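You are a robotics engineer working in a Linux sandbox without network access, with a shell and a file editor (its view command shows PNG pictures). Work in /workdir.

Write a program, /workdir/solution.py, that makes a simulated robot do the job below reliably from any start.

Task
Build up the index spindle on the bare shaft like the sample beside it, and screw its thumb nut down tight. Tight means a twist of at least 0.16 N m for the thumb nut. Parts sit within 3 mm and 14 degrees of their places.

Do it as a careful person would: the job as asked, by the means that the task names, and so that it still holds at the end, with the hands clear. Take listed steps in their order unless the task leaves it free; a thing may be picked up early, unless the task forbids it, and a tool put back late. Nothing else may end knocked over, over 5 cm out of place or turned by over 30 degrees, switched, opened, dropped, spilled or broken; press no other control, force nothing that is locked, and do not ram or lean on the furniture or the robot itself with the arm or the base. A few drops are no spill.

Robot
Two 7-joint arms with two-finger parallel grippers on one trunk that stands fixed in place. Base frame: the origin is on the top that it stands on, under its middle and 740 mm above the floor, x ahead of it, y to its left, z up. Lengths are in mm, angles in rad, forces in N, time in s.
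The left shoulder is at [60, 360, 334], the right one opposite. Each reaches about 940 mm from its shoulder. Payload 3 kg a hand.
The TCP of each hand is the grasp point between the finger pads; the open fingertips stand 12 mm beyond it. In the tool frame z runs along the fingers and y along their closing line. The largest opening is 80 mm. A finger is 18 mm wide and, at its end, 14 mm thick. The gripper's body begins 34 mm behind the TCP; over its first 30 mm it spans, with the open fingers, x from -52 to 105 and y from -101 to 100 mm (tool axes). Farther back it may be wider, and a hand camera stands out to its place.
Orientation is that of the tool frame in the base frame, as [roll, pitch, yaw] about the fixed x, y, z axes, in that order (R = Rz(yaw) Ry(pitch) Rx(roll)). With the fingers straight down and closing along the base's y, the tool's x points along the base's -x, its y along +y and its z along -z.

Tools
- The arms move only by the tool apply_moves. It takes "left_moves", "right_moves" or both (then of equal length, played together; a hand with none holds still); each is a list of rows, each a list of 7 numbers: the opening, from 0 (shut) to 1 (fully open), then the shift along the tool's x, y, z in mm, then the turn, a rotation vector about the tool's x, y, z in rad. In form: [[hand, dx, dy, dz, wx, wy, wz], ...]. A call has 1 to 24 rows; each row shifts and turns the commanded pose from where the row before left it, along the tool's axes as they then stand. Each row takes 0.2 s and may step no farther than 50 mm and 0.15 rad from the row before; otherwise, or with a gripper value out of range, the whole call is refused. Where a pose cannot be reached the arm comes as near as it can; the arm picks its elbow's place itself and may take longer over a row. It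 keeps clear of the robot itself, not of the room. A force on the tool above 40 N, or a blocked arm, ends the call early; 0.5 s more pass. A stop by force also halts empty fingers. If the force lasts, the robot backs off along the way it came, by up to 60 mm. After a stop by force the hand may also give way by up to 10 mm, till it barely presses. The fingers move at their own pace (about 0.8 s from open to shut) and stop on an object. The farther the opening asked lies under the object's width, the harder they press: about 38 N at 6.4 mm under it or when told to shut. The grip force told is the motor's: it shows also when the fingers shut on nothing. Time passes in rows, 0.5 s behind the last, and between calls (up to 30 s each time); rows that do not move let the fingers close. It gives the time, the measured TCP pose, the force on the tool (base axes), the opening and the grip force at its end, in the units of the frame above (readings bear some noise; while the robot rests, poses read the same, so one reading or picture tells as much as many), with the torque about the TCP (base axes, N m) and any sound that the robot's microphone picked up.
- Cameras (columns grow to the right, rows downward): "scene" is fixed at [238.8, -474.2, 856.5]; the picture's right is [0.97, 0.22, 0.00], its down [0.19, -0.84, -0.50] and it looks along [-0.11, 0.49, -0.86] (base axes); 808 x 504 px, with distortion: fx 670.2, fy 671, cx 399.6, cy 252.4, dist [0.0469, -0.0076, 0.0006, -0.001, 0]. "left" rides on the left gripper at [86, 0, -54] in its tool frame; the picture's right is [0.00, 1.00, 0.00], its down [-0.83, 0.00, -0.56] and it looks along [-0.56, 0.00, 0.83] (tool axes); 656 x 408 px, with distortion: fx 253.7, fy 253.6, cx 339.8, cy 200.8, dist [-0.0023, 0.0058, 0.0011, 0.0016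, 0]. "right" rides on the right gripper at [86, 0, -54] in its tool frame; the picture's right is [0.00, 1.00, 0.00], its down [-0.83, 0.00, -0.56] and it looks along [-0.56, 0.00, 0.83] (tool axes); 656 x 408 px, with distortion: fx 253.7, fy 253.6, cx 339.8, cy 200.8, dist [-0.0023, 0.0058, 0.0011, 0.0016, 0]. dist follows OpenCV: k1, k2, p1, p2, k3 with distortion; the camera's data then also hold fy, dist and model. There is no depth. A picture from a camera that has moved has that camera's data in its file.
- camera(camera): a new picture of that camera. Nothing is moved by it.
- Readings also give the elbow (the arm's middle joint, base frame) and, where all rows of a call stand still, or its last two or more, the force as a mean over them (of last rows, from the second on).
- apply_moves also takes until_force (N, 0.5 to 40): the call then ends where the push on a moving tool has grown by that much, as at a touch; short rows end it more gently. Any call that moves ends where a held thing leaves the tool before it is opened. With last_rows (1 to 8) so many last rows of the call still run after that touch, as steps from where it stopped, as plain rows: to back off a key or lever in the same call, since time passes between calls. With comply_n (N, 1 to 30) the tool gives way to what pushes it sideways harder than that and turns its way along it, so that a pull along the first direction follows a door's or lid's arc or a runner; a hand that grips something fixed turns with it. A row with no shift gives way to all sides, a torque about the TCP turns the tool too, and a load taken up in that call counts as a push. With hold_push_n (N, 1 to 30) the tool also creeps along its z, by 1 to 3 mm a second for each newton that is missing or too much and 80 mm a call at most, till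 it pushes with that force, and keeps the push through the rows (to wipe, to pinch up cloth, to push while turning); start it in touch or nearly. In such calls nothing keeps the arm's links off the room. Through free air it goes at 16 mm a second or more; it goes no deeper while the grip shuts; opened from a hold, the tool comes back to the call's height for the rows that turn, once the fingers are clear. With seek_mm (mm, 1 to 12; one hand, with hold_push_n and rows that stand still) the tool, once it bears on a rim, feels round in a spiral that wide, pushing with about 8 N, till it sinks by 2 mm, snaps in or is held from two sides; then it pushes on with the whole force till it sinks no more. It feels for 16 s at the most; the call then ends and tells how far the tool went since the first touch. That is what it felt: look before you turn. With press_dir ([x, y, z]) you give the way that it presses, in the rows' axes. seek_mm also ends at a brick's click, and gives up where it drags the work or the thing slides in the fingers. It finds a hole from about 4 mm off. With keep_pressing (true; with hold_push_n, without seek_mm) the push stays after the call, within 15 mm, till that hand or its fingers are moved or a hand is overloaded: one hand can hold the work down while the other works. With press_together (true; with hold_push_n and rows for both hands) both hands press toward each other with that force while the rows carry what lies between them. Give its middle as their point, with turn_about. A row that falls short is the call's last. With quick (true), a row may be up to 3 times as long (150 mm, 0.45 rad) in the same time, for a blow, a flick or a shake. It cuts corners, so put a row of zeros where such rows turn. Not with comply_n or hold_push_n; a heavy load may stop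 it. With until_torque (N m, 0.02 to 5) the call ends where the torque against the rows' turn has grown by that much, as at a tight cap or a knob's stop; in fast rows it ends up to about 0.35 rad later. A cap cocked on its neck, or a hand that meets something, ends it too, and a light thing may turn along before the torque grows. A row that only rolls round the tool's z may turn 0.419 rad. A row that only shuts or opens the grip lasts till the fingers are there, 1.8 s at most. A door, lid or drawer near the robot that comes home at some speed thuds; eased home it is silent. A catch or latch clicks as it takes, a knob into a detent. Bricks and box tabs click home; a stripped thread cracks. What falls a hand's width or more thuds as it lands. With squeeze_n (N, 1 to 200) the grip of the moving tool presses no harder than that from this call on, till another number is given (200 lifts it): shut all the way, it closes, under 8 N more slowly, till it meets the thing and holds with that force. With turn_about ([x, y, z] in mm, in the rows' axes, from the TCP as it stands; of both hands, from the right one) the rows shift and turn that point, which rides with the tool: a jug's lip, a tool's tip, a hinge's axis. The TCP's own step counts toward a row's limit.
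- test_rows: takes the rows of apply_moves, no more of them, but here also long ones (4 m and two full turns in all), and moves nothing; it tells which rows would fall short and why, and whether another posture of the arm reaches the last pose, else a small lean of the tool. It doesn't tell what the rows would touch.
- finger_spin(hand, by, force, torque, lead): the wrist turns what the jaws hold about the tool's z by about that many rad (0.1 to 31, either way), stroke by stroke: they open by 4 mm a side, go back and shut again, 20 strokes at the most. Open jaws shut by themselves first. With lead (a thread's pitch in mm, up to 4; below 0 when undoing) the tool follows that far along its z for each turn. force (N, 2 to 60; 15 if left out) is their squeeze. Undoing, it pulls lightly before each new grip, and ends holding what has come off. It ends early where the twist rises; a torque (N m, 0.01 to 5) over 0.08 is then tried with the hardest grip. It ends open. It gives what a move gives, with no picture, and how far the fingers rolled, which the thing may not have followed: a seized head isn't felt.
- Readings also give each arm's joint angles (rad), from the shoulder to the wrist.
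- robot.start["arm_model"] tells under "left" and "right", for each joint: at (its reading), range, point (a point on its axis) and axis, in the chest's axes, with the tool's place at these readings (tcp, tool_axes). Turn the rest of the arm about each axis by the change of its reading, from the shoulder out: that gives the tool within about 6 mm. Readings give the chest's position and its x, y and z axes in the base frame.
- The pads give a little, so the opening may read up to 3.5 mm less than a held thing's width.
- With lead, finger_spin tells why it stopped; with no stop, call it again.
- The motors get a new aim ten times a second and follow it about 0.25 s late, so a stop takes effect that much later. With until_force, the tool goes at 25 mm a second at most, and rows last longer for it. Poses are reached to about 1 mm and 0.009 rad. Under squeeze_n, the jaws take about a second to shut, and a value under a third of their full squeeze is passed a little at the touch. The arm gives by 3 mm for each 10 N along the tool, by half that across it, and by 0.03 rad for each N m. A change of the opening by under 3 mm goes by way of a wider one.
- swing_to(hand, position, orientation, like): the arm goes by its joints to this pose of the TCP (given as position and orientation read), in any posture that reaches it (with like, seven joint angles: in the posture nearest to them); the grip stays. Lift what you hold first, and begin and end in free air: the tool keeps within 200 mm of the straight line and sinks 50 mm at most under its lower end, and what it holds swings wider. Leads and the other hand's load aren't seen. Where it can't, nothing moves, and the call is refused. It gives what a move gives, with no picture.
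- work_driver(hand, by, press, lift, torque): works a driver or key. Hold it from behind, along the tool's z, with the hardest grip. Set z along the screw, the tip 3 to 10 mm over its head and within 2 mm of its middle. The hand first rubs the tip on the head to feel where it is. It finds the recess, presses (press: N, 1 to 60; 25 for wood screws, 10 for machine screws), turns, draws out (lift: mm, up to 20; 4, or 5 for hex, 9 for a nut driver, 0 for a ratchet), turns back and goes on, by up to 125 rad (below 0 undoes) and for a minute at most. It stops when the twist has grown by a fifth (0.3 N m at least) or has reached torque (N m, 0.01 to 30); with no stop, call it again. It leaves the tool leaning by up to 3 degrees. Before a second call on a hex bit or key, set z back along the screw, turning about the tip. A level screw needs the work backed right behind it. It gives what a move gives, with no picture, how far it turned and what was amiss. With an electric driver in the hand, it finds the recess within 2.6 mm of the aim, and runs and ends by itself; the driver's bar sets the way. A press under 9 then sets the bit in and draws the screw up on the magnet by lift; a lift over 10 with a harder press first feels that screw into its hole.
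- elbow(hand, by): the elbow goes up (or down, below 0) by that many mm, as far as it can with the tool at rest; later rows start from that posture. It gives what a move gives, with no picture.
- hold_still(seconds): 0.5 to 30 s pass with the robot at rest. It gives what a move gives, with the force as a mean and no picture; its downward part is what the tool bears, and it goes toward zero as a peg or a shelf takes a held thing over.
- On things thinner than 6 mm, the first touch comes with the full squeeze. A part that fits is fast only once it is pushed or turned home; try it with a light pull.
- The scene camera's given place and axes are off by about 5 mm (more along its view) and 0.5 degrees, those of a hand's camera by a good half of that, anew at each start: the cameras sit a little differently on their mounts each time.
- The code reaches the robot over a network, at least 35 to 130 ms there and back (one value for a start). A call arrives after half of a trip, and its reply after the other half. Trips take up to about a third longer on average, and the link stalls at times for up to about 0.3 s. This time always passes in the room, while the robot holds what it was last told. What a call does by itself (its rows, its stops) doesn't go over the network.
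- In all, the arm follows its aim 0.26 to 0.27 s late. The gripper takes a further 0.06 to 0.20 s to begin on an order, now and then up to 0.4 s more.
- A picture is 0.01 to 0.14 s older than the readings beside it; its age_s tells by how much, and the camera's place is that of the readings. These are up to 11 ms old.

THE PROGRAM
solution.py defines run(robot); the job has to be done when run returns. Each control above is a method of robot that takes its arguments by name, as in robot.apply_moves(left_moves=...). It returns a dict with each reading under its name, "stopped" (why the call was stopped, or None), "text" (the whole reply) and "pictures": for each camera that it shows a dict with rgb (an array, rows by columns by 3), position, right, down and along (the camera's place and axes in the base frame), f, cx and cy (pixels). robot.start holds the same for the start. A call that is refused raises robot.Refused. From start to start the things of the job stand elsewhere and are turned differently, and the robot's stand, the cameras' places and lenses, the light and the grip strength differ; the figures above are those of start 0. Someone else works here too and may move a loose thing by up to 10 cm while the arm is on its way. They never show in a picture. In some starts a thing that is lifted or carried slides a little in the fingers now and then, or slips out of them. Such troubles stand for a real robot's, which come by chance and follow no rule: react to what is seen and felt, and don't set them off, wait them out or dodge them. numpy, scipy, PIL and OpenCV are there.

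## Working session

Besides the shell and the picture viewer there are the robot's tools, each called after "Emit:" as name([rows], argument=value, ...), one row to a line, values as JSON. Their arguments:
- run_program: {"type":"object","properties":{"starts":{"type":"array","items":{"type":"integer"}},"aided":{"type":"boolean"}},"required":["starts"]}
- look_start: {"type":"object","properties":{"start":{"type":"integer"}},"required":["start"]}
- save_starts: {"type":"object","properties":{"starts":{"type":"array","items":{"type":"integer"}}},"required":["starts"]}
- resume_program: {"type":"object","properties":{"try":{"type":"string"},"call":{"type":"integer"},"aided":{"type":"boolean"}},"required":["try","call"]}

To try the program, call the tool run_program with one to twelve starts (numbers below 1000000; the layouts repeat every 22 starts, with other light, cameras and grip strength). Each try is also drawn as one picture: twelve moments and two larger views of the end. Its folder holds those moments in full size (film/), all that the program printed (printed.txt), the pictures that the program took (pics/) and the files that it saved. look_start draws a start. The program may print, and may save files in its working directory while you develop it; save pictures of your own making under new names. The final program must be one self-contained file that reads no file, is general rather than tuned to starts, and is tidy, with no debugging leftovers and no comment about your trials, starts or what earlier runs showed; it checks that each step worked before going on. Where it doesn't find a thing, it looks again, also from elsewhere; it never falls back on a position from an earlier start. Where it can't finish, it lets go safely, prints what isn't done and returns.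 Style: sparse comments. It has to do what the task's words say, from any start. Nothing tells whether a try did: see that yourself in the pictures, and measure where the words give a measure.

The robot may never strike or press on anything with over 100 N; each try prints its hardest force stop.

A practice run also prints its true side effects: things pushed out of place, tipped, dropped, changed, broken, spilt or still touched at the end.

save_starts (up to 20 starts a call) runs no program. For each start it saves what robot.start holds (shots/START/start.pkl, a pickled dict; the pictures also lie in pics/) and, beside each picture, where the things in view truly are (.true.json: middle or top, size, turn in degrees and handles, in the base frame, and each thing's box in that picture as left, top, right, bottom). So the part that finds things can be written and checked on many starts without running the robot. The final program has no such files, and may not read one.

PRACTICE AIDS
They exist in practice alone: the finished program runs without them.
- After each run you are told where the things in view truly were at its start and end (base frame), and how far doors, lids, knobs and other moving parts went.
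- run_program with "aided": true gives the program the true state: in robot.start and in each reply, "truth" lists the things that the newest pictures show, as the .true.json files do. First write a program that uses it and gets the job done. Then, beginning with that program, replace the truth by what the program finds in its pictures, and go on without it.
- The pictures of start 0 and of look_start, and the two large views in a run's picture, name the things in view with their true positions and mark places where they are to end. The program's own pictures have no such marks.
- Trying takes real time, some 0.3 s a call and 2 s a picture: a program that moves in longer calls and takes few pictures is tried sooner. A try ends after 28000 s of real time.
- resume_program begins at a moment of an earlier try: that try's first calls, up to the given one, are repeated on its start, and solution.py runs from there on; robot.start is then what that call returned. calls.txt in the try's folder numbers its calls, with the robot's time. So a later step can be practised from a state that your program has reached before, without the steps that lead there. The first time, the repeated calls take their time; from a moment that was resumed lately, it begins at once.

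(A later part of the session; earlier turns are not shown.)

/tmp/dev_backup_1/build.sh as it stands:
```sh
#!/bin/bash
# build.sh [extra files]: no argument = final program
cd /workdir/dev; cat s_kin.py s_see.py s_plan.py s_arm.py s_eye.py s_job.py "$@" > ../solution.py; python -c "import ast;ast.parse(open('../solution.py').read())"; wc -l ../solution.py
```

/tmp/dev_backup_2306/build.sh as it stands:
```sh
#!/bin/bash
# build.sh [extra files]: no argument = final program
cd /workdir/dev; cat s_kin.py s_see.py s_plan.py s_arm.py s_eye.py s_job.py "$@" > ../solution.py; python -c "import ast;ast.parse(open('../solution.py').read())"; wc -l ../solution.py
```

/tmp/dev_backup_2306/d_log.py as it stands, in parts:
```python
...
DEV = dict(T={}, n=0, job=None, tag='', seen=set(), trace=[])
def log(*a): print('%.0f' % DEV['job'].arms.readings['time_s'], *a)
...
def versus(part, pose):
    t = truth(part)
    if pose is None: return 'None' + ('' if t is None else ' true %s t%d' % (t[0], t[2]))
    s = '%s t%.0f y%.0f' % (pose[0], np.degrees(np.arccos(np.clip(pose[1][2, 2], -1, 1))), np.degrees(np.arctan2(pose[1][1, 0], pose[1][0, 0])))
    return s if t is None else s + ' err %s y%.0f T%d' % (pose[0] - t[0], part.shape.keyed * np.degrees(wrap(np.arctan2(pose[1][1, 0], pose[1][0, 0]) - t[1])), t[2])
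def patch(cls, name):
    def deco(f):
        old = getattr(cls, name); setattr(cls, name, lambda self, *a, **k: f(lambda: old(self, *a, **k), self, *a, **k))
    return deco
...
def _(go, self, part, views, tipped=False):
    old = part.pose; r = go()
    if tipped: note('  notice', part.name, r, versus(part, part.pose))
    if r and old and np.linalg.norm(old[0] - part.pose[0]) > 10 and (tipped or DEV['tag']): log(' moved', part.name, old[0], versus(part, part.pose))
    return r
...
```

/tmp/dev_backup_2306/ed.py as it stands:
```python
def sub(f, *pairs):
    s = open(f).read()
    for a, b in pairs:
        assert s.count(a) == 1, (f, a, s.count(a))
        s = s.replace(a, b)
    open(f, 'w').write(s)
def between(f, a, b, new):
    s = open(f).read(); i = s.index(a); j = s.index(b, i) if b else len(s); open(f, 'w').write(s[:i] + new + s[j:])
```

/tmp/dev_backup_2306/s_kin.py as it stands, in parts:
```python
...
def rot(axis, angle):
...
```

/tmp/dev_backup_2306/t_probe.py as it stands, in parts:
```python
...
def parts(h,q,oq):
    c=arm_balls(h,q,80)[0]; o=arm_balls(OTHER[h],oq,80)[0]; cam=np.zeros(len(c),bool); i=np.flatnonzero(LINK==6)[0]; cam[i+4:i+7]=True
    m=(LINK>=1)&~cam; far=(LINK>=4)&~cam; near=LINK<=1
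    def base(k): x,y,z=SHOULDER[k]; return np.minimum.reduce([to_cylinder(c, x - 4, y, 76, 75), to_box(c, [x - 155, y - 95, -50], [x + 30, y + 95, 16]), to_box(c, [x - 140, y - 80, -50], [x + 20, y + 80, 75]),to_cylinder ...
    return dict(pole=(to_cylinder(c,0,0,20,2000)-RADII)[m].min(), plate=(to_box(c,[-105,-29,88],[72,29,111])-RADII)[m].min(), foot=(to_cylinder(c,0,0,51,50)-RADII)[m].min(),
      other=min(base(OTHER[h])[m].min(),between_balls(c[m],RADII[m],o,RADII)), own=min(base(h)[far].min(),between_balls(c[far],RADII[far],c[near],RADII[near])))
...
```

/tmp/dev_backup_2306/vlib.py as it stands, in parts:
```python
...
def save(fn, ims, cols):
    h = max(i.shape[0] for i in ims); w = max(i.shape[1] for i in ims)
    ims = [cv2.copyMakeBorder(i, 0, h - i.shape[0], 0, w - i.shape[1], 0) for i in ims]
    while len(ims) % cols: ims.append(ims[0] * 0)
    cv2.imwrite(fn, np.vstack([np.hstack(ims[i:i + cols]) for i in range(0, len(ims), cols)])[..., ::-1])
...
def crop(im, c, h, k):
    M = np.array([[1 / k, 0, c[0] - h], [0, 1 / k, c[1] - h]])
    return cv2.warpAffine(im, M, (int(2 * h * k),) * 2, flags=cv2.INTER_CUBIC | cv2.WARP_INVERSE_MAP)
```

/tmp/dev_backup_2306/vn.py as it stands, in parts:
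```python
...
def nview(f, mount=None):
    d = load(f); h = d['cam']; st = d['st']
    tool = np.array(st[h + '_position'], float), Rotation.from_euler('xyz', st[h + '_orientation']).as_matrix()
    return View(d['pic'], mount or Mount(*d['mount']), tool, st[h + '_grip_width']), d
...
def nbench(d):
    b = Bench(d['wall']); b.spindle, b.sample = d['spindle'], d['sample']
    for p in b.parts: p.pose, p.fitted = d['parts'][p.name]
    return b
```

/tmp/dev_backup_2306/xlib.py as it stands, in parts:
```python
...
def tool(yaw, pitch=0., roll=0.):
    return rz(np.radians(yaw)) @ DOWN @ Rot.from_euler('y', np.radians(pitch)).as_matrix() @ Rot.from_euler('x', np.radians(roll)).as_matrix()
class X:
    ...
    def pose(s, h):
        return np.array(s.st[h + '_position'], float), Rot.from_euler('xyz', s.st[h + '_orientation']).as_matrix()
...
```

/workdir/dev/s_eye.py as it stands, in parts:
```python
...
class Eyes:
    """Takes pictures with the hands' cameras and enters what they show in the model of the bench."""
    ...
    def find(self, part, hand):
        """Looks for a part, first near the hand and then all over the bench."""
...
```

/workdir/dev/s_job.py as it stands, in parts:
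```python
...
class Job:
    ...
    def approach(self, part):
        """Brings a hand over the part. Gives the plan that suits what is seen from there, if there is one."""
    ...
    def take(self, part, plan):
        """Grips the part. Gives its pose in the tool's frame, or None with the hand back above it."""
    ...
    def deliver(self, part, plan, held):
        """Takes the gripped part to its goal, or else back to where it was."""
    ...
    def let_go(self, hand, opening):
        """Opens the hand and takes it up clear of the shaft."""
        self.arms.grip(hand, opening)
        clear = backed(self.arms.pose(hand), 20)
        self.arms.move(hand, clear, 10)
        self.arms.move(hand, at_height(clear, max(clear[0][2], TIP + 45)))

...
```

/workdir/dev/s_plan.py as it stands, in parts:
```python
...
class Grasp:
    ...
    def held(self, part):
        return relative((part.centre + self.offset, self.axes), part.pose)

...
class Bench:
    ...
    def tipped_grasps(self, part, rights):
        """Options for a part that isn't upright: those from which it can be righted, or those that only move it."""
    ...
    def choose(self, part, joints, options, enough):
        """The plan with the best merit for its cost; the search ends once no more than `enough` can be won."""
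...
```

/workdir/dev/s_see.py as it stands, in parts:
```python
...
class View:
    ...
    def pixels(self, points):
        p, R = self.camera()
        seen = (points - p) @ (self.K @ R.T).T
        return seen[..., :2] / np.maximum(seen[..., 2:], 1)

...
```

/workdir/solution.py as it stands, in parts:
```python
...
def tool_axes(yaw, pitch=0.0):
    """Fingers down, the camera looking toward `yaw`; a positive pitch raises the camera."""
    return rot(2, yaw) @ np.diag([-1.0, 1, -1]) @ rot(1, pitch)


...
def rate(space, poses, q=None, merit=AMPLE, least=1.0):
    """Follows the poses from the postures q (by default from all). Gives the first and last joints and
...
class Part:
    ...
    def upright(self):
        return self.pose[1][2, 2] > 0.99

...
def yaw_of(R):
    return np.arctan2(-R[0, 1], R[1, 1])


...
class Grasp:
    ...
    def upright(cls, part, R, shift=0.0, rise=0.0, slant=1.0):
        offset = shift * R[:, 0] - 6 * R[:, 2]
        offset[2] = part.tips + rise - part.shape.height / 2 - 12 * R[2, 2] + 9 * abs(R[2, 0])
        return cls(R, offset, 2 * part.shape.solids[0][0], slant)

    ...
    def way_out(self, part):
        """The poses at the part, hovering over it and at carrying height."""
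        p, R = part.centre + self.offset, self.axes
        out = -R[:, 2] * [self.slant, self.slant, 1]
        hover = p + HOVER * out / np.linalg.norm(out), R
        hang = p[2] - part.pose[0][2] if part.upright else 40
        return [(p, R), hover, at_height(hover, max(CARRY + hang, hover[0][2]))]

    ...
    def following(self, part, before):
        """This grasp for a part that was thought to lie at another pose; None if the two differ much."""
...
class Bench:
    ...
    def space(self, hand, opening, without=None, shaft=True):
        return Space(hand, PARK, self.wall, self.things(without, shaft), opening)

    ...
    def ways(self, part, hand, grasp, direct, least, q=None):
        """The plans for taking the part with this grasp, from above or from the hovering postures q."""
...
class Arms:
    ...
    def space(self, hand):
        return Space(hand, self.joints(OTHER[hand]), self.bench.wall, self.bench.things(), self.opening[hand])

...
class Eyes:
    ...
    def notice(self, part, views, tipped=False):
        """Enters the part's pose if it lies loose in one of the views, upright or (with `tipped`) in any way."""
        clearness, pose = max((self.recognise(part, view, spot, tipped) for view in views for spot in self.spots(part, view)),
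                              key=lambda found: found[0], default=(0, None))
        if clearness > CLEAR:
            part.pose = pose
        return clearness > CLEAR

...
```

```bash
cd /workdir/dev; grep -n -B22 -A6 "^785\|^78[4-6]" ../runs/027_start12/trace.txt | cut -c1-330 | tail -50; sed -n 44,52p ../runs/027_start12/printed.txt; grep -n " 7[6-8][0-9]\.[0-9] s" ../runs/027_start12/calls.txt
```

```text
220-723.3    carry True {'until_force': 10} [155.5   0.1  87.4] short [-0.6 -0.1  0.3] F [-4.7 -1.5  3.2] [-0.02, 0.02, -0.01]
221-728.4 look 60 inspect left [156.5  -0.3 157.6]
222-728.4   spindle True 3 [155.21, 0.1] 180.0 [155.0, 0.0, 56.0] -90.0
223-728.4   on shaft spacer True [155.2   0.1  69.2] t0 y178 err [ 0.2  0.1 -0.8] y0 T0 0.46
224-728.4 FITTED spacer [155.2   0.1  69.2] t0 y178 err [ 0.2  0.1 -0.8] y0 T0
225-739.9 look 61 approach left [134.3 117.6  59.5]
226-739.9    rec flag 0.73 [106.9 132.4  -0. ] t0 y108 err [ 0.4 -1.2 -0. ] y0 T0
227-739.9   notice flag True [106.9 132.4  -0. ] t0 y108 err [ 0.4 -1.2 -0. ] y0 T0
228-747.8 look 62 take left [109.  129.   19.2]
229-747.8  take [106.  130.8  -0. ] t0 y108 err [ 0.4 -0.8 -0. ] y0 T0 w 23.0
230-757.1 look 63 deliver left [319.8 -41.3 150.1]
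231-757.1   in hand [319.9 -22.9 156.8] t120 y145 err [-5.1  9.1 -1.2] y-149 T120
232-761.3    carry True {'until_force': 10} [321.7 -39.6  64.2] short [ 1.1  0.4 -1. ] F [0.1 0.2 0.3] [0.01, -0.01, 0.05]
233-763.9    carry True {'until_force': 4} [319.7 -40.7  52.7] short [-0.9 -0.7  1. ] F [-0.6 -0.5 -0.2] [-0.01, -0.03, 0.0]
234-767.8 look 64 set_down left [319.9 -90.   56.5]
235-767.8    rec flag 0.75 [276.  -18.8  13.8] t180 y-50 err [ 5.  -5.8  6.8] y-180 T180
236-767.8   notice flag True [276.  -18.8  13.8] t180 y-50 err [ 5.  -5.8  6.8] y-180 T180
237-767.8 plan flag [276.  -18.8  13.8] t180 y-50 err [ 5.  -5.8  6.8] y-180 T180 left m20 p-0.03 stage 7s
238-777.3 REFUSED swing_to it found no way there; nothing moved
239-781.4 REFUSED swing_to it found no way there; nothing moved
240-781.4 REFUSED swing_to it found no way there; nothing moved
241-781.4 REFUSED swing_to it found no way there; nothing moved
242:785.4 plan flag [276.  -18.8  13.8] t180 y-50 err [ 5.  -5.8  6.8] y-180 T180 left m20 p0.01 stage 7s
243-793.8 REFUSED swing_to it found no way there; nothing moved
244-809.5 look 65 approach left [278.1 -23.4  64.8]
245-809.5    rec flag 0.83 [275.7 -18.5  13.8] t180 y-50 err [ 4.7 -5.5  6.8] y-180 T180
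246-809.5   notice flag True [275.7 -18.5  13.8] t180 y-50 err [ 4.7 -5.5  6.8] y-180 T180
247-817.7 look 66 take left [277.8 -21.6  14.9]
248-817.7  take [275.3 -18.8  13.8] t180 y-50 err [ 5.3 -5.8  6.8] y-180 T180 w 23.3
768  moved flag [319.6 -22.3  59.4] [276.  -18.8  13.8] t180 y-50 err [ 5.  -5.8  6.8] y-180 T180
768  set down flag [276.  -18.8  13.8] t180 y-50 err [ 5.  -5.8  6.8] y-180 T180
768 SABOTAGED flag flip [276.  -18.8  13.8] t180 y-50 err [ 5.  -5.8  6.8] y-180 T180
768  plan flag left m20 pitch -0.03 -> 1.50 left 1.61 z [320.6 -80.   14.7]
785  TRAVEL FAILED left [0.59, 1.21, 1.11, 1.27, -0.98, 2.35, -0.35] [1.74, -0.01, -0.7, 2.57, -0.01, 0.61, -2.95]
785  RULED OUT flag approach 1387 None
785  plan flag left m20 pitch 0.01 -> 1.50 left 1.65 z [320.6 -80.   15.2]
836  set down flag [318.  -78.8  13.8] t180 y-50 err [ 5.  -5.8  6.8] y180 T180
836  plan flag left m20 pitch 0.07 -> 1.50 left 1.71 z [320.6 -80.   17.6]
416:416 761.3 s apply_moves
417:417 763.9 s apply_moves
418:418 765.3 s apply_moves
419:419 766.7 s apply_moves
420:420 767.8 s hold_still
421:421 767.8 s camera
422:422 777.3 s apply_moves
423:423 781.4 s apply_moves
424:424 785.4 s apply_moves
```

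```bash
cd /workdir/dev; export OMP_NUM_THREADS=1; (timeout 560 python t_plan.py 0 1 2 3 4 5 6 7 8 9 10 > /tmp/t1.txt 2>&1 &); timeout 560 python t_plan.py 11 12 13 14 15 16 17 19 20 21 > /tmp/t2.txt 2>&1; sleep 30; cat /tmp/t1.txt /tmp/t2.txt | sed 's/  */ /g; s/\. / /g; s/\.\]/]/g'
```

```text
0 pull [ 57 -216] l m10 p-0.45 ST 4s | pull [323 -42] l m19 p0.00 0s | disc [ 145 -199] l m19 p0.00 0s | spac [285 166] r m19 p0.00 2s | flag [ 99 205] r m9 p0.00 1s | thum [199 137] r m19 p0.00 0s
1 pull [235 69] l m18 p0.00 3s | disc [347 -16] l m19 p0.00 1s | spac [ 187 -174] l m19 p0.00 0s | flag [152 211] r m19 p0.00 1s | thum [ 130 -229] l m20 p-0.45 ST 4s | thum [281 -2] l m20 p0.00 0s
2 pull [ 221 -146] l m17 p0.00 3s | disc [269 90] l m16 p0.00 2s | spac [144 191] r m20 p0.00 1s | flag [193 181] r m19 p0.00 0s | thum [290 -41] r m19 p0.00 0s
3 pull [ 221 -138] l m20 p0.00 ST 10s | pull [282 -40] l m16 p0.25 11s | disc [ 178 -212] l m20 p0.00 ST 3s | disc [282 -40] r m19 p0.00 3s | spac [174 244] r m20 p-0.25 ST 2s | spac [280 -40] r m19 p0.00 0s | flag [ 45 153] r m13 p0.25 ST 9s | flag [281 -41] r m19 p0.00 3s | thum [313 43] r m20 p0.00 0s
4 pull [162 201] r m20 p0.00 1s | disc [ 157 -146] l m17 p0.25 7s | spac [119 -11] r m20 p0.25 1s | flag [261 127] r m20 p0.25 5s | thum [320 -44] r m20 p0.00 0s
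5 pull [310 -59] l m19 p0.00 4s | disc [ 112 -129] l m19 p0.00 0s | spac [162 255] l m11 p0.94 ST 8s | spac [322 -37] l m20 p-0.05 ST 9s | spac [302 1] l m19 p0.00 0s | flag [ 4 186] r m6 p0.12 ST 36s | flag [282 80] l m15 p0.00 11s | thum [ 30 -165] l m13 p0.25 2s
6 pull [128 -78] l m18 p0.25 5s | disc [261 2] l m18 p0.25 7s | spac [ 15 212] r m11 p-0.54 ST 12s | spac [282 3] r m20 p0.00 0s | flag [ 70 216] r m15 p-0.45 ST 6s | flag [323 42] r m20 p0.00 0s | thum [ 54 -192] l m10 p0.00 ST 12s | thum [242 -40] r m19 p0.00 8s
7 pull [ 241 -227] l m19 p0.00 3s | disc [298 21] l m19 p0.00 1s | spac [227 143] r m19 p0.00 3s | flag [ 54 160] r m14 p0.25 2s | thum [136 115] r m18 p0.00 1s
8 pull [ 94 -120] l m20 p0.25 2s | disc [ 73 -214] l m14 p-0.45 ST 5s | disc [282 -82] l m18 p0.00 3s | spac [124 149] r m19 p0.00 1s | flag [271 21] r m18 p0.00 1s | thum [ 190 -197] l m18 p0.00 3s
9 pull [128 197] r m19 p0.00 1s | disc [ 104 -209] l m20 p-0.25 ST 3s | disc [260 -99] l m19 p0.00 0s | spac [245 150] r m19 p0.00 3s | flag [258 39] r m18 p0.00 1s | thum [302 -20] r m20 p0.00 1s
10 pull [179 -30] r m18 p0.00 2s | disc [ 41 -167] l m20 p-0.45 ST 10s | disc [241 -42] r m18 p0.00 8s | spac [341 83] r m20 p0.00 0s | flag [ 74 202] r m9 p-0.07 ST 12s | flag [243 -39] r m20 p0.25 6s | thum [297 23] r m20 p0.00 0s
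11 pull [ 199 -199] l m18 p0.00 2s | disc [312 61] r m18 p0.00 4s | spac [295 -28] r m18 p0.00 4s | flag [153 207] r m19 p0.00 0s | thum [ 253 -221] l m18 p0.00 4s
12 pull [ 257 -207] l m18 p0.25 7s | disc [ 85 -165] l m8 p0.00 2s | spac [285 70] l m19 p0.00 1s | flag [107 134] r m14 p0.00 3s | thum [250 17] r m18 p0.00 1s
13 pull [ 58 -102] l m11 p0.25 2s | disc [ 201 -258] l m20 p-0.25 ST 3s | disc [301 -21] r m19 p0.00 5s | spac [177 -93] l m19 p0.00 1s | flag [182 131] r m17 p0.00 2s | thum [275 60] r m18 p0.00 3s
14 pull [ 36 140] r m18 p-0.45 ST 13s | pull [281 3] l m17 p0.00 6s | disc [ 283 -147] l m18 p0.00 5s | spac [ 55 204] r m13 p-0.25 ST 6s | spac [283 1] r m20 p0.00 0s | flag [223 182] r m20 p0.00 0s | thum [ 193 -103] l m18 p0.00 5s
15 pull [ 248 -106] r m18 p0.25 13s | disc [ 202 -258] l m20 p-0.25 ST 5s | disc [242 -61] r m18 p0.00 4s | spac [ -2 205] l m14 p0.79 ST 24s | spac [324 -58] r m19 p0.00 7s | flag [165 203] r m20 p0.00 0s | thum [283 14] r m20 p0.00 0s
16 pull [ 180 -204] l m19 p0.00 2s | disc [ 342 -143] l m18 p0.00 1s | spac [231 89] r m19 p0.00 2s | flag [205 164] r m18 p0.00 1s | thum [ 96 -143] l m19 p0.25 5s
17 pull [ 57 -124] l m18 p0.25 ST 5s | pull [323 40] r m20 p0.00 3s | disc [251 -34] r m20 p0.25 9s | spac [ 87 197] r m16 p0.00 1s | flag [180 201] r m20 p0.00 0s | thum [ 228 -213] l m18 p0.25 14s
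19 pull [ 22 126] r m17 p-0.45 ST 7s | pull [321 -42] r m20 p0.00 2s | disc [112 -46] r m18 p0.25 1s | spac [258 17] r m20 p0.00 0s | flag [201 -41] r m18 p0.00 1s | thum [ 69 -213] l m17 p-0.45 ST 6s | thum [241 -42] r m19 p0.00 7s
20 pull [ 120 -210] l m20 p-0.25 ST 4s | pull [321 21] r m20 p0.00 3s | disc [179 -86] r m20 p0.25 6s | spac [68 67] r m9 p-0.30 ST 11s | spac [219 -99] r m20 p0.25 14s | flag [241 3] r m20 p0.00 0s | thum [158 218] r m20 p0.00 0s
21 pull [292 65] r m20 p0.00 4s | disc [191 -25] r m18 p0.00 2s | spac [ 56 228] r m9 p-0.51 ST 14s | spac [240 -38] r m19 p0.00 1s | flag [302 201] r m20 p0.00 0s | thum [ 114 -182] l m15 p0.25 4s
```

```bash
cd /workdir/dev; cat > e13.py <<'E'


# dev: tip every part before fitting it
import dataclasses
def sabotage(job, part, flip):
    global righting
    b = job.bench; keep = righting
    def wrong(part, held):
        fake = dataclasses.replace(part, pose=(part.pose[0], part.pose[1] @ rot(0, np.pi)), reversible=False)
        return keep(fake, (held[0], held[1] @ rot(0, np.pi)))
    righting = wrong
    b.plan = lambda part, joints: b.choose(part, joints, b.tipped_grasps(part, True), 6) or b.choose(part, joints, b.tipped_grasps(part, False), 6)
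    try:
        for _ in range(4):
            if part.pose is None: job.eyes.find(part, job.arms.hand)
            if part.pose[1][2, 2] < (-0.5 if flip else 0.9): break
            p = job.approach(part); held = p and job.take(part, p)
            if held:
                try: job.deliver(part, p, held)
                except Slipped: job.let_go(p.hand, p.grasp.opening); part.pose = None
    except Stuck as e: log('sabotage stuck', e)
    finally:
        righting = keep; del b.plan; part.failed, part.doubted, part.set_downs = (), False, 0
    log('SABOTAGED', part.name, 'flip' if flip else 'side', versus(part, part.pose))
@patch(Job, 'fit')
def _(go, self, part):
    DEV['tag'] = part.name.split()[-1]
    if not DEV.setdefault('sab', {}).get(part.name): DEV['sab'][part.name] = 1; sabotage(self, part, not part.reversible)
    go()
@patch(Bench, 'plan')
def _(go, self, part, joints):
    p = go()
    if p and not part.upright: log(' plan', part.name, p.hand, 'm%.0f w%.0f' % (p.merit, p.grasp.width), 'pitch %.2f -> %.2f left %.2f' % (p.grasp.pitch, *righting(part, p.grasp.held(part))), 'z', p.down[0])
    return p
E
python - <<'E'
from ed import *
sub('d_log.py', ("and (tipped or DEV['tag']): log(' moved'", "and (tipped or DEV['tag']) and sys._getframe(2).f_code.co_name != 'set_down': log(' moved'"))
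E
./build.sh d_log.py e13.py
```

```text
1800 ../solution.py
```

Emit:
run_program(starts=[11,12,13,16], aided=true)

```text
start 11: the program ran to its end; ended at 1681 s after 790 calls; force stops 0; side effects: none; picture: runs/028_start11/film.png
truly, at the start (base frame, mm): toothed pulley middle [199.0, -199.0, 10.0], turned -154.0 degrees; slotted disc middle [312.0, 61.0, 7.0], turned -99.0 degrees; shaft spacer middle [295.0, -28.0, 7.0], turned -82.0 degrees; sensor flag middle [151.0, 215.0, 7.0], turned 14.0 degrees; thumb nut middle [253.0, -221.0, 7.0], turned -179.0 degrees; spindle base middle [155.0, 0.0, 56.0], turned -90.0 degrees
truly, at the end (base frame, mm): toothed pulley middle [154.0, 0.0, 46.0], turned -88.0 degrees; slotted disc middle [154.0, 0.0, 63.0], turned -81.0 degrees; shaft spacer middle [155.0, 0.0, 77.0], turned -161.0 degrees; sensor flag middle [337.0, 168.0, 7.0], turned 84.0 degrees; thumb nut middle [253.0, -221.0, 7.0], turned -179.0 degrees; spindle base middle [155.0, 0.0, 56.0], turned -90.0 degrees
flag left m6 w40 pitch -0.51 -> 1.11 left 0.00 z [301.4   0.   29.2]
956  set down flag [287.   67.5  13.8] t180 y115 err [-3.   7.5  6.8] y-180 T180
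956  plan flag left m12 w40 pitch -0.55 -> 1.07 left 0.00 z [301.4   0.   29.8]
1003  set down flag [288.5  66.1  13.8] t180 y162 err [-7.5  3.1  6.8] y-180 T180
1003  plan flag right m6 w40 pitch -0.54 -> 1.08 left 0.00 z [301.4   0.   27.3]
1076  set down flag [317.7  37.7  13.8] t180 y-26 err [ 6.7 -3.3  6.8] y180 T180
1076  plan flag left m7 w40 pitch -0.52 -> 1.10 left 0.00 z [321.4 120.   28.9]
1149  set down flag [332.7 167.2  13.8] t180 y179 err [-8.3  0.2  6.8] y-180 T180
1149  plan flag left m6 w40 pitch -0.47 -> 1.15 left 0.00 z [301.4   0.   31.9]
1164  RULED OUT flag approach 1437 None
1164  plan flag right m9 w40 pitch -0.52 -> 1.10 left 0.00 z [301.4   0.   30.7]
1232  set down flag [322.6  64.   13.8] t180 y12 err [7.6 2.  6.8] y180 T180
1232  plan flag left m6 w40 pitch -0.49 -> 1.14 left 0.00 z [301.4   0.   31. ]
1294  set down flag [325.4  67.9  13.8] t180 y56 err [4.4 6.9 6.8] y-180 T180
1294  plan flag left m6 w40 pitch -0.51 -> 1.11 left 0.00 z [301.4   0.   29.4]
1339  set down flag [311.7  73.2  13.8] t180 y48 err [5.7 6.2 6.8] y-180 T180
1339  plan flag left m6 w40 pitch -0.49 -> 1.13 left 0.00 z [301.4 -60.   30.6]
1385  set down flag [ 306.5 -138.    13.8] t180 y-123 err [-4.5 -7.   6.8] y180 T180
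1385  plan flag left m6 w40 pitch -0.53 -> 1.09 left 0.00 z [301.4   0.   28.1]
1432  set down flag [311.9  69.3  13.8] t180 y48 err [5.9 5.3 6.8] y180 T180
1432  plan flag left m9 w40 pitch -0.51 -> 1.11 left 0.00 z [301.4   0.   30.8]
1472  set down flag [297.4  62.2  13.8] t180 y40 err [5.4 5.2 6.8] y-180 T180
1472  plan flag left m8 w40 pitch -0.50 -> 1.13 left 0.00 z [301.4   0.   31.1]
1513  set down flag [284.3  71.1  13.8] t180 y59 err [4.3 7.1 6.8] y180 T180
1513  plan flag left m9 w40 pitch -0.52 -> 1.10 left 0.00 z [301.4 -60.   30. ]
1564  set down flag [ 300.2 -126.4   13.8] t180 y-149 err [-6.8 -4.4  6.8] y179 T180
1564  plan flag left m6 w40 pitch -0.50 -> 1.12 left 0.00 z [301.4   0.   30. ]
1620  set down flag [327.2  43.3  13.8] t180 y-24 err [ 7.2 -2.7  6.8] y179 T180
1620  plan flag left m10 w40 pitch -0.56 -> 1.06 left 0.00 z [321.4 120.   29.2]
1674  set down flag [329.  168.7  13.8] t180 y174 err [-8.   0.7  6.8] y180 T180
Stopped: the flag didn't get onto the shaft.
Not done: the flag isn't on the shaft, the thumb nut isn't on the shaft, the thumb nut isn't tight.

start 12: the program ran to its end; ended at 451 s after 225 calls; force stops 0; side effects: none; picture: runs/028_start12/film.png
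truly, at the start (base frame, mm): toothed pulley middle [257.0, -207.0, 10.0], turned 112.0 degrees; slotted disc middle [85.0, -165.0, 7.0], turned 96.0 degrees; shaft spacer middle [285.0, 70.0, 7.0], turned -6.0 degrees; sensor flag middle [109.0, 126.0, 7.0], turned -162.0 degrees; thumb nut middle [250.0, 17.0, 7.0], turned -42.0 degrees; spindle base middle [155.0, 0.0, 56.0], turned -90.0 degrees
truly, at the end (base frame, mm): toothed pulley middle [320.0, -88.0, 10.0], turned 130.0 degrees; slotted disc middle [85.0, -165.0, 7.0], turned 96.0 degrees; shaft spacer middle [285.0, 70.0, 7.0], turned -6.0 degrees; sensor flag middle [109.0, 126.0, 7.0], turned -162.0 degrees; thumb nut middle [250.0, 17.0, 7.0], turned -42.0 degrees; spindle base middle [155.0, 0.0, 56.0], turned -90.0 degrees
48 survey [154.8  -0.1] 179.9 [254.9 259.8] 446.0 pdsft missing []
151  set down pulley [324.6 -39.   19.2] t89 y97 err [-10.4  -2.    1.2] y87 T90
151 SABOTAGED pulley side [324.6 -39.   19.2] t89 y97 err [-10.4  -2.    1.2] y87 T90
151  plan pulley left m8 w38 pitch -0.06 -> 1.03 left 0.50 z [320.5 -80.   25.2]
195  set down pulley [320.1 -88.4   0. ] t0 y-105 err [ 0.1 -0.4  0. ] y-145 T0
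210  RULED OUT pulley approach 1437 None
251  RULED OUT pulley approach 1437 None
260  RULED OUT pulley approach 1437 None
270  RULED OUT pulley approach 1437 None
281  RULED OUT pulley approach 1437 None
293  RULED OUT pulley approach 1437 None
307  RULED OUT pulley approach 1437 None
320  RULED OUT pulley approach 1437 None
336  RULED OUT pulley approach 1437 None
350  RULED OUT pulley approach 1437 None
362  RULED OUT pulley approach 1437 None
378  RULED OUT pulley approach 1437 None
421  RULED OUT pulley approach 1437 None
433  RULED OUT pulley approach 1437 None
445  RULED OUT pulley approach 1437 None
Stopped: the pulley didn't get onto the shaft.
Not done: the pulley isn't on the shaft, the disc isn't on the shaft, the spacer isn't on the shaft, the flag isn't on the shaft, the thumb nut isn't on the shaft, the thumb nut isn't tight.

start 13: the program ran to its end; ended at 1892 s after 913 calls; force stops 0; side effects: none; picture: runs/028_start13/film.png
truly, at the start (base frame, mm): toothed pulley middle [58.0, -102.0, 10.0], turned -99.0 degrees; slotted disc middle [201.0, -258.0, 7.0], turned 110.0 degrees; shaft spacer middle [177.0, -93.0, 7.0], turned -52.0 degrees; sensor flag middle [180.0, 139.0, 7.0], turned 11.0 degrees; thumb nut middle [275.0, 60.0, 7.0], turned 14.0 degrees; spindle base middle [155.0, 0.0, 56.0], turned -90.0 degrees
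truly, at the end (base frame, mm): toothed pulley middle [154.0, 2.0, 46.0], turned -93.0 degrees; slotted disc middle [154.0, 2.0, 63.0], turned -92.0 degrees; shaft spacer middle [154.0, 2.0, 77.0], turned -2.0 degrees; sensor flag middle [162.0, 2.0, 90.0], turned -91.0 degrees; thumb nut middle [154.0, 2.0, 105.0], turned -22.0 degrees; spindle base middle [154.0, 2.0, 56.0], turned -92.0 degrees
13.8] t180 y172 err [-8.2  0.8  6.8] y-179 T180
862  plan flag left m6 w40 pitch -0.50 -> 1.12 left 0.00 z [320.4 -40.   29.9]
912  set down flag [ 350.6 -202.2   13.8] t180 y-33 err [ 6.6 -4.2  6.8] y180 T180
912  plan flag left m8 w40 pitch -0.54 -> 1.09 left 0.00 z [ 320.4 -160.    28.5]
964  set down flag [ 379.7 -169.    13.8] t180 y78 err [1.7 8.  6.8] y-179 T180
964  plan flag left m6 w40 pitch -0.55 -> 1.08 left 0.00 z [300.4 -60.   27.1]
1008  set down flag [321.7 -22.2  13.8] t180 y-37 err [ 5.7 -5.2  6.8] y180 T180
1008  plan flag left m6 w40 pitch -0.52 -> 1.10 left 0.00 z [300.4 -60.   29. ]
1058  set down flag [309.3   8.2  13.8] t180 y108 err [-2.7  7.2  6.8] y-180 T180
1058  plan flag left m10 w40 pitch -0.57 -> 1.05 left 0.00 z [300.4 -60.   27.2]
1105  set down flag [331.4  20.6  13.8] t180 y118 err [-3.6  6.6  6.8] y180 T180
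1105  plan flag left m6 w40 pitch -0.46 -> 1.16 left 0.00 z [ 260.4 -140.    32.5]
1152  set down flag [ 245.1 -210.6   13.8] t180 y178 err [-7.9  0.4  6.8] y-180 T180
1152  plan flag left m11 w40 pitch -0.55 -> 1.07 left 0.00 z [320.4 -40.   29.8]
1200  set down flag [319.4  25.   13.8] t180 y141 err [-6.6  5.   6.8] y-179 T180
1200  plan flag left m6 w40 pitch -0.49 -> 1.13 left 0.00 z [320.4 -40.   30.3]
1249  set down flag [ 301.6 -125.1   13.8] t180 y-50 err [ 4.6 -6.1  6.8] y180 T180
1249  plan flag left m7 w40 pitch -0.51 -> 1.11 left 0.00 z [ 280.4 -200.    30.1]
1296  set down flag [ 335.1 -240.7   13.8] t180 y-5 err [ 8.1 -0.7  6.8] y180 T180
1296  plan flag left m5 w40 pitch -0.52 -> 1.10 left 0.00 z [ 280.4 -200.    28.5]
1320  TRAVEL FAILED left [0.75, 1.31, 1.26, 0.85, -1.18, 2.03, -3.07] [0.78, 1.32, 1.21, 0.79, -1.15, 2.02, -3.17]
1320  RULED OUT flag approach 1424 stopped in row 1 (left hand): the arm was blocked (arm near the other arm); the commanded pose is now the measured one
1320  plan flag left m6 w40 pitch -0.56 -> 1.06 left 0.00 z [300.4 -60.   25.7]
1364  set down flag [318.6 -56.9  11.9] t89 y-0 err [ 5.6 -6.9 -5.1] y-91 T90
1364  plan flag left m6 w24 pitch -0.06 -> 0.99 left 0.50 z [300.4 -60.   21.2]
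1402  set down flag [300.2 -61.4   0. ] t0 y49 err [-0.1 -0.4  0. ] y-0 T0
1668 SABOTAGED thumb nut flip [325.6  -5.7   0. ] t0 y-77 err [-0.4  0.3  0. ] y-0 T0
1856  spin left True 16 strokes -0.01
1882  twists True [0.05, -0.01, 0.04, 0.18, 0.15, 0.24, 0.21, 0.28] grip 44.5
1887 TIGHT [153.6   1.9  97.4] t0 y178 err [-0.4 -0.1 -0.6] y-0 T0
The spindle is built and its thumb nut is tight.

start 16: the program ran to its end; ended at 1715 s after 773 calls; force stops 0; side effects: none; picture: runs/028_start16/film.png
truly, at the start (base frame, mm): toothed pulley middle [180.0, -204.0, 10.0], turned 160.0 degrees; slotted disc middle [342.0, -143.0, 7.0], turned -21.0 degrees; shaft spacer middle [231.0, 89.0, 7.0], turned -28.0 degrees; sensor flag middle [211.0, 170.0, 7.0], turned -46.0 degrees; thumb nut middle [96.0, -143.0, 7.0], turned -30.0 degrees; spindle base middle [155.0, 0.0, 56.0], turned -90.0 degrees
truly, at the end (base frame, mm): toothed pulley middle [153.0, 0.0, 46.0], turned 90.0 degrees; slotted disc middle [153.0, 0.0, 63.0], turned -97.0 degrees; sensor flag middle [321.0, 52.0, 7.0], turned -64.0 degrees; spindle base middle [154.0, 0.0, 56.0], turned -89.0 degrees
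g left m8 w40 pitch -0.52 -> 1.10 left 0.00 z [298.7   0.   30.5]
923  RULED OUT flag approach 1437 None
923  plan flag right m7 w40 pitch -0.56 -> 1.06 left 0.00 z [ 318.7 -160.    29.8]
1004  set down flag [ 371.9 -190.    13.8] t180 y-34 err [ 5.9 -5.   6.8] y180 T180
1004  plan flag left m6 w40 pitch -0.54 -> 1.09 left 0.00 z [298.7   0.   27.5]
1086  set down flag [283.8  49.   13.8] t180 y-134 err [-5.2 -6.   6.8] y-180 T180
1086  plan flag left m8 w40 pitch -0.50 -> 1.12 left 0.00 z [298.7   0.   31. ]
1136  set down flag [297.8  66.7  13.8] t180 y62 err [3.8 6.7 6.8] y-180 T180
1136  plan flag left m6 w40 pitch -0.50 -> 1.12 left 0.00 z [298.7   0.   30. ]
1183  set down flag [318.4  63.7  13.8] t180 y12 err [7.4 1.7 6.8] y-180 T180
1183  plan flag left m8 w40 pitch -0.56 -> 1.06 left 0.00 z [298.7   0.   26.9]
1228  set down flag [304.   48.6  13.8] t180 y-46 err [ 6.  -5.4  6.8] y-180 T180
1228  plan flag right m6 w40 pitch -0.50 -> 1.12 left 0.00 z [298.7   0.   29.7]
1300  set down flag [279.8  48.9  13.8] t180 y-162 err [-7.2 -2.1  6.8] y180 T180
1300  plan flag right m6 w40 pitch -0.49 -> 1.14 left 0.00 z [298.7   0.   30.9]
1347  set down flag [307.7  64.1  13.8] t180 y51 err [4.7 6.1 6.8] y180 T180
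1347  plan flag left m6 w40 pitch -0.52 -> 1.11 left 0.00 z [298.7   0.   28.9]
1410  set down flag [319.8  67.5  13.8] t180 y56 err [4.8 6.5 6.8] y-179 T180
1410  plan flag left m6 w40 pitch -0.50 -> 1.12 left 0.00 z [298.7   0.   29.8]
1453  set down flag [299.1  60.3  13.8] t180 y82 err [1.1 8.3 6.8] y-180 T180
1453  plan flag left m8 w40 pitch -0.50 -> 1.12 left 0.00 z [ 318.7 -160.    30.6]
1503  set down flag [ 325.3 -223.7   13.8] t180 y-111 err [-2.7 -7.7  6.8] y180 T180
1503  plan flag left m6 w40 pitch -0.50 -> 1.12 left 0.00 z [298.7   0.   29.7]
1546  set down flag [273.5  52.6  13.8] t180 y-155 err [-7.5 -3.4  6.8] y-180 T180
1546  plan flag left m6 w40 pitch -0.51 -> 1.11 left 0.00 z [298.7   0.   30.1]
1600  set down flag [316.4  66.8  13.8] t180 y34 err [6.4 3.8 6.8] y-180 T180
1600  plan flag left m6 w40 pitch -0.47 -> 1.15 left 0.00 z [298.7   0.   31.9]
1650  set down flag [294.   70.1  13.8] t180 y84 err [1.  8.1 6.8] y-180 T180
1650  plan flag left m6 w40 pitch -0.53 -> 1.09 left 0.00 z [298.7   0.   28.1]
1709  set down flag [328.5  55.5  13.8] t180 y26 err [7.5 3.5 6.8] y-180 T180
Stopped: the flag didn't get onto the shaft.
Not done: the flag isn't on the shaft, the thumb nut isn't on the shaft, the thumb nut isn't tight.
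```

```bash
cd /workdir/dev; grep -n "look\|notice pulley\|plan pulley" ../runs/028_start12/trace.txt | sed -n '20,62p' | cut -c1-170; cat > t_h.py <<'E'
from vn import *
ims = []
for f in sorted(glob.glob('../runs/028_start12/p*pulley_[sa]*'))[3:15]:
    v, d = nview(f); b = nbench(d); part = b.parts[0]; e = Eyes(None, b)
    c = np.array(d['T']['pulley']['centre'], float) - (0, 0, 10); pose = c, rot(2, np.radians(d['T']['pulley']['yaw'] - 90))
    px = v.pixels(c + (0, 0, 15)); ims.append(crop(np.clip(v.rgb * 1.2, 0, 255).astype(np.uint8), px, 50, 3))
save('/tmp/a.png', ims, 4)
E
OMP_NUM_THREADS=1 python t_h.py
```

```text
35:168.3 look 16 approach left [325. -38.  72.]
38:168.3   notice pulley True [323.2 -38.9  19.2] t89 y93 err [-11.8  -1.9   1.2] y83 T90
43:195.1 look 17 set_down left [320.8 -37.4  52.5]
47:195.1   notice pulley True [320.1 -88.4   0. ] t0 y-105 err [ 0.1 -0.4  0. ] y-145 T0
48:195.1 plan pulley [320.1 -88.4   0. ] t0 y-105 err [ 0.1 -0.4  0. ] y-145 T0 left m19 p0.00 direct 1s
49:209.7 look 18 approach left [321.4 -88.3  68.9]
52:209.7   notice pulley True [320.  -88.3   0. ] t0 y40 err [-0.  -0.3  0. ] y0 T0
53:209.7 plan pulley [320.  -88.3   0. ] t0 y40 err [-0.  -0.3  0. ] y0 T0 right m19 p0.00 direct 6s
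54:251.2 look 19 approach right [320.9 -89.   68. ]
57:251.2   notice pulley True [320.2 -87.9   0. ] t0 y42 err [0.2 0.1 0. ] y2 T0
58:251.2 plan pulley [320.2 -87.9   0. ] t0 y42 err [0.2 0.1 0. ] y2 T0 right m18 p0.00 direct 1s
59:260.3 look 20 approach right [320.6 -87.3  68.6]
61:260.3   notice pulley True [320.2 -88.    0. ] t0 y42 err [0.2 0.  0. ] y2 T0
62:260.3 plan pulley [320.2 -88.    0. ] t0 y42 err [0.2 0.  0. ] y2 T0 right m18 p0.00 direct 2s
63:270.0 look 21 approach right [321.1 -87.9  69.6]
65:270.0   notice pulley True [320.1 -87.7   0. ] t0 y42 err [0.1 0.3 0. ] y2 T0
66:270.0 plan pulley [320.1 -87.7   0. ] t0 y42 err [0.1 0.3 0. ] y2 T0 right m18 p0.00 direct 1s
67:281.2 look 22 approach right [322.3 -87.9  69. ]
69:281.2   notice pulley True [320.1 -88.1   0. ] t0 y43 err [ 0.1 -0.1  0. ] y3 T0
70:281.2 plan pulley [320.1 -88.1   0. ] t0 y43 err [ 0.1 -0.1  0. ] y3 T0 right m18 p0.00 direct 1s
71:292.8 look 23 approach right [319.3 -88.   69.2]
74:292.8   notice pulley True [320.2 -88.    0. ] t0 y42 err [0.2 0.  0. ] y2 T0
75:292.8 plan pulley [320.2 -88.    0. ] t0 y42 err [0.2 0.  0. ] y2 T0 right m18 p0.00 direct 2s
76:306.8 look 24 approach right [320.2 -87.9  68.1]
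81:306.8   notice pulley True [320.4 -88.3   0. ] t0 y41 err [ 0.4 -0.3  0. ] y1 T0
82:306.8 plan pulley [320.4 -88.3   0. ] t0 y41 err [ 0.4 -0.3  0. ] y1 T0 right m18 p0.00 direct 1s
83:320.5 look 25 approach right [322.2 -87.2  69.7]
85:320.5   notice pulley True [320.3 -87.9   0. ] t0 y42 err [0.3 0.1 0. ] y2 T0
86:320.5 plan pulley [320.3 -87.9   0. ] t0 y42 err [0.3 0.1 0. ] y2 T0 right m14 p0.00 direct 5s
87:336.0 look 26 approach right [320.6 -87.6  70.5]
89:336.0   notice pulley True [320.1 -88.2   0. ] t0 y43 err [ 0.1 -0.2  0. ] y3 T0
90:336.0 plan pulley [320.1 -88.2   0. ] t0 y43 err [ 0.1 -0.2  0. ] y3 T0 right m13 p0.00 direct 4s
91:350.0 look 27 approach right [319.9 -88.3  68.3]
94:350.0   notice pulley True [320.2 -88.2   0. ] t0 y41 err [ 0.2 -0.2  0. ] y1 T0
95:350.0 plan pulley [320.2 -88.2   0. ] t0 y41 err [ 0.2 -0.2  0. ] y1 T0 right m14 p0.00 direct 4s
96:361.7 look 28 approach right [319.3 -87.9  67.6]
100:361.7   notice pulley True [320.2 -88.4  -0. ] t0 y41 err [ 0.2 -0.4 -0. ] y1 T0
101:361.7 plan pulley [320.2 -88.4  -0. ] t0 y41 err [ 0.2 -0.4 -0. ] y1 T0 right m13 p0.00 direct 4s
102:378.0 look 29 approach right [320.5 -86.7  69.1]
104:378.0   notice pulley True [320.4 -87.9   0. ] t0 y42 err [0.4 0.1 0. ] y2 T0
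105:378.0 plan pulley [320.4 -87.9   0. ] t0 y42 err [0.4 0.1 0. ] y2 T0 left m16 p0.25 direct 7s
106:420.8 look 30 approach left [306.7 -88.2  69.8]
108:420.8   notice pulley True [320.3 -88.4   0. ] t0 y39 err [ 0.3 -0.4  0. ] y-1 T0
```

View /tmp/a.png

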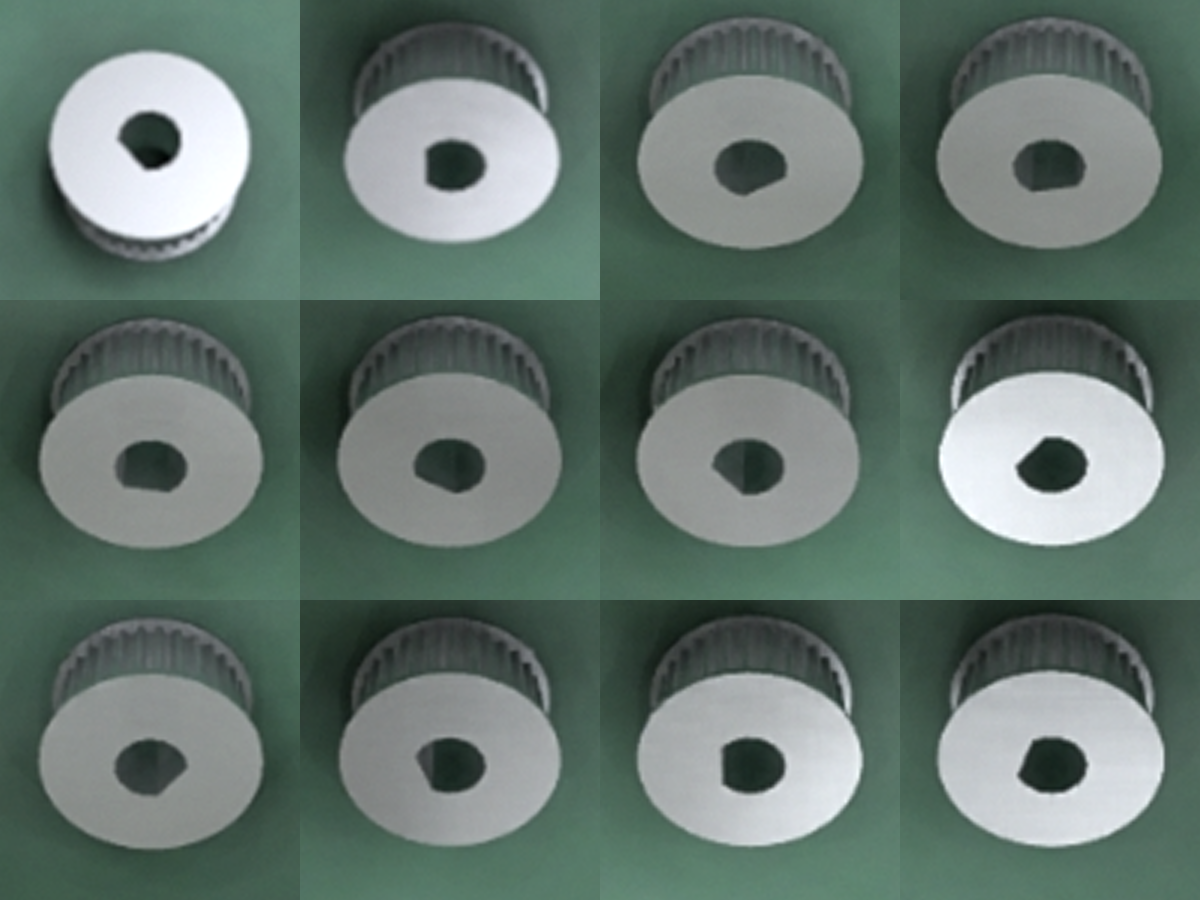

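```bash
cd /workdir/dev; cat > t_h2.py <<'E'
from vn import *
for n in (19, 20):
    v, d = nview('../runs/028_start12/p0%d*' % n); b = nbench(d); part = b.parts[0]; h = d['cam']; q = np.array(d['st'][h + '_joint angles'])
    print([(p.name, p.pose and p.pose[0].round()) for p in b.parts], q)
    g = Grasp.upright(part, tool_axes(yaw_of(v.tool[1]))); print(part.pose[1], g.way_out(part)[1][0], v.tool[0])
    sp = b.space(h, g.opening, part); at, hover, up = g.way_out(part)
    print(rate(sp, [hover, at, hover, up], q[None], least=-50)[2], [p.merit for p in b.ways(part, h, g, True, 1, q[None])])
    before = part.pose; e = Eyes(None, b); e.notice(part, [v], True); print(part.pose)
    g2 = g.following(part, before); print(g2, [p.merit for p in b.ways(part, h, g2, True, 1, q[None])])
E
OMP_NUM_THREADS=1 python t_h2.py; grep -n "def approach" -A32 ../runs/028_start12/solution.py | grep -n "1437\|rule_out"; sed -n 1437p ../runs/028_start12/solution.py
```

```text
[('pulley', array([320., -88.,   0.])), ('disc', array([  86., -166.,    0.])), ('spacer', array([284.,  69.,   0.])), ('flag', array([106., 133.,   0.])), ('thumb nut', array([249.,  16.,   0.]))] [-0.15  0.25  0.8   2.75 -0.69  0.28  1.12]
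[[ 0.76 -0.65  0.  ]
 [ 0.65  0.76  0.  ]
 [ 0.    0.    1.  ]] [319.95 -88.28  69.  ] [320.9 -89.   68. ]
[20.] []
(array([320.22, -87.94,   0.  ]), array([[ 0.74, -0.67,  0.  ],
       [ 0.67,  0.74,  0.  ],
       [ 0.  ,  0.  ,  1.  ]]))
Grasp(axes=array([[-0.98, -0.17,  0.  ],
       [-0.17,  0.98,  0.  ],
       [ 0.  ,  0.  , -1.  ]]), offset=array([0., 0., 9.]), width=38.4, slant=1.0) []
[('pulley', array([320., -88.,   0.])), ('disc', array([  86., -166.,    0.])), ('spacer', array([285.,  70.,   0.])), ('flag', array([106., 133.,   0.])), ('thumb nut', array([249.,  17.,   0.]))] [-0.16  0.25  0.81  2.74 -0.69  0.29  0.78]
[[ 0.74 -0.67  0.  ]
 [ 0.67  0.74  0.  ]
 [ 0.    0.    1.  ]] [320.22 -87.94  69.  ] [320.6 -87.3  68.6]
[20.] []
(array([320.22, -87.98,   0.  ]), array([[ 0.75, -0.66,  0.  ],
       [ 0.66,  0.75,  0.  ],
       [ 0.  ,  0.  ,  1.  ]]))
Grasp(axes=array([[-0.87, -0.5 ,  0.  ],
       [-0.5 ,  0.87,  0.  ],
       [ 0.  ,  0.  , -1.  ]]), offset=array([0., 0., 9.]), width=38.4, slant=1.0) []
16:1424-            return part.rule_out(plan)
22:1430-            part.rule_out(plan)
29:1437-        return max(ways, key=lambda way: way.merit, default=None) or part.rule_out(plan)
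        return max(ways, key=lambda way: way.merit, default=None) or part.rule_out(plan)
```

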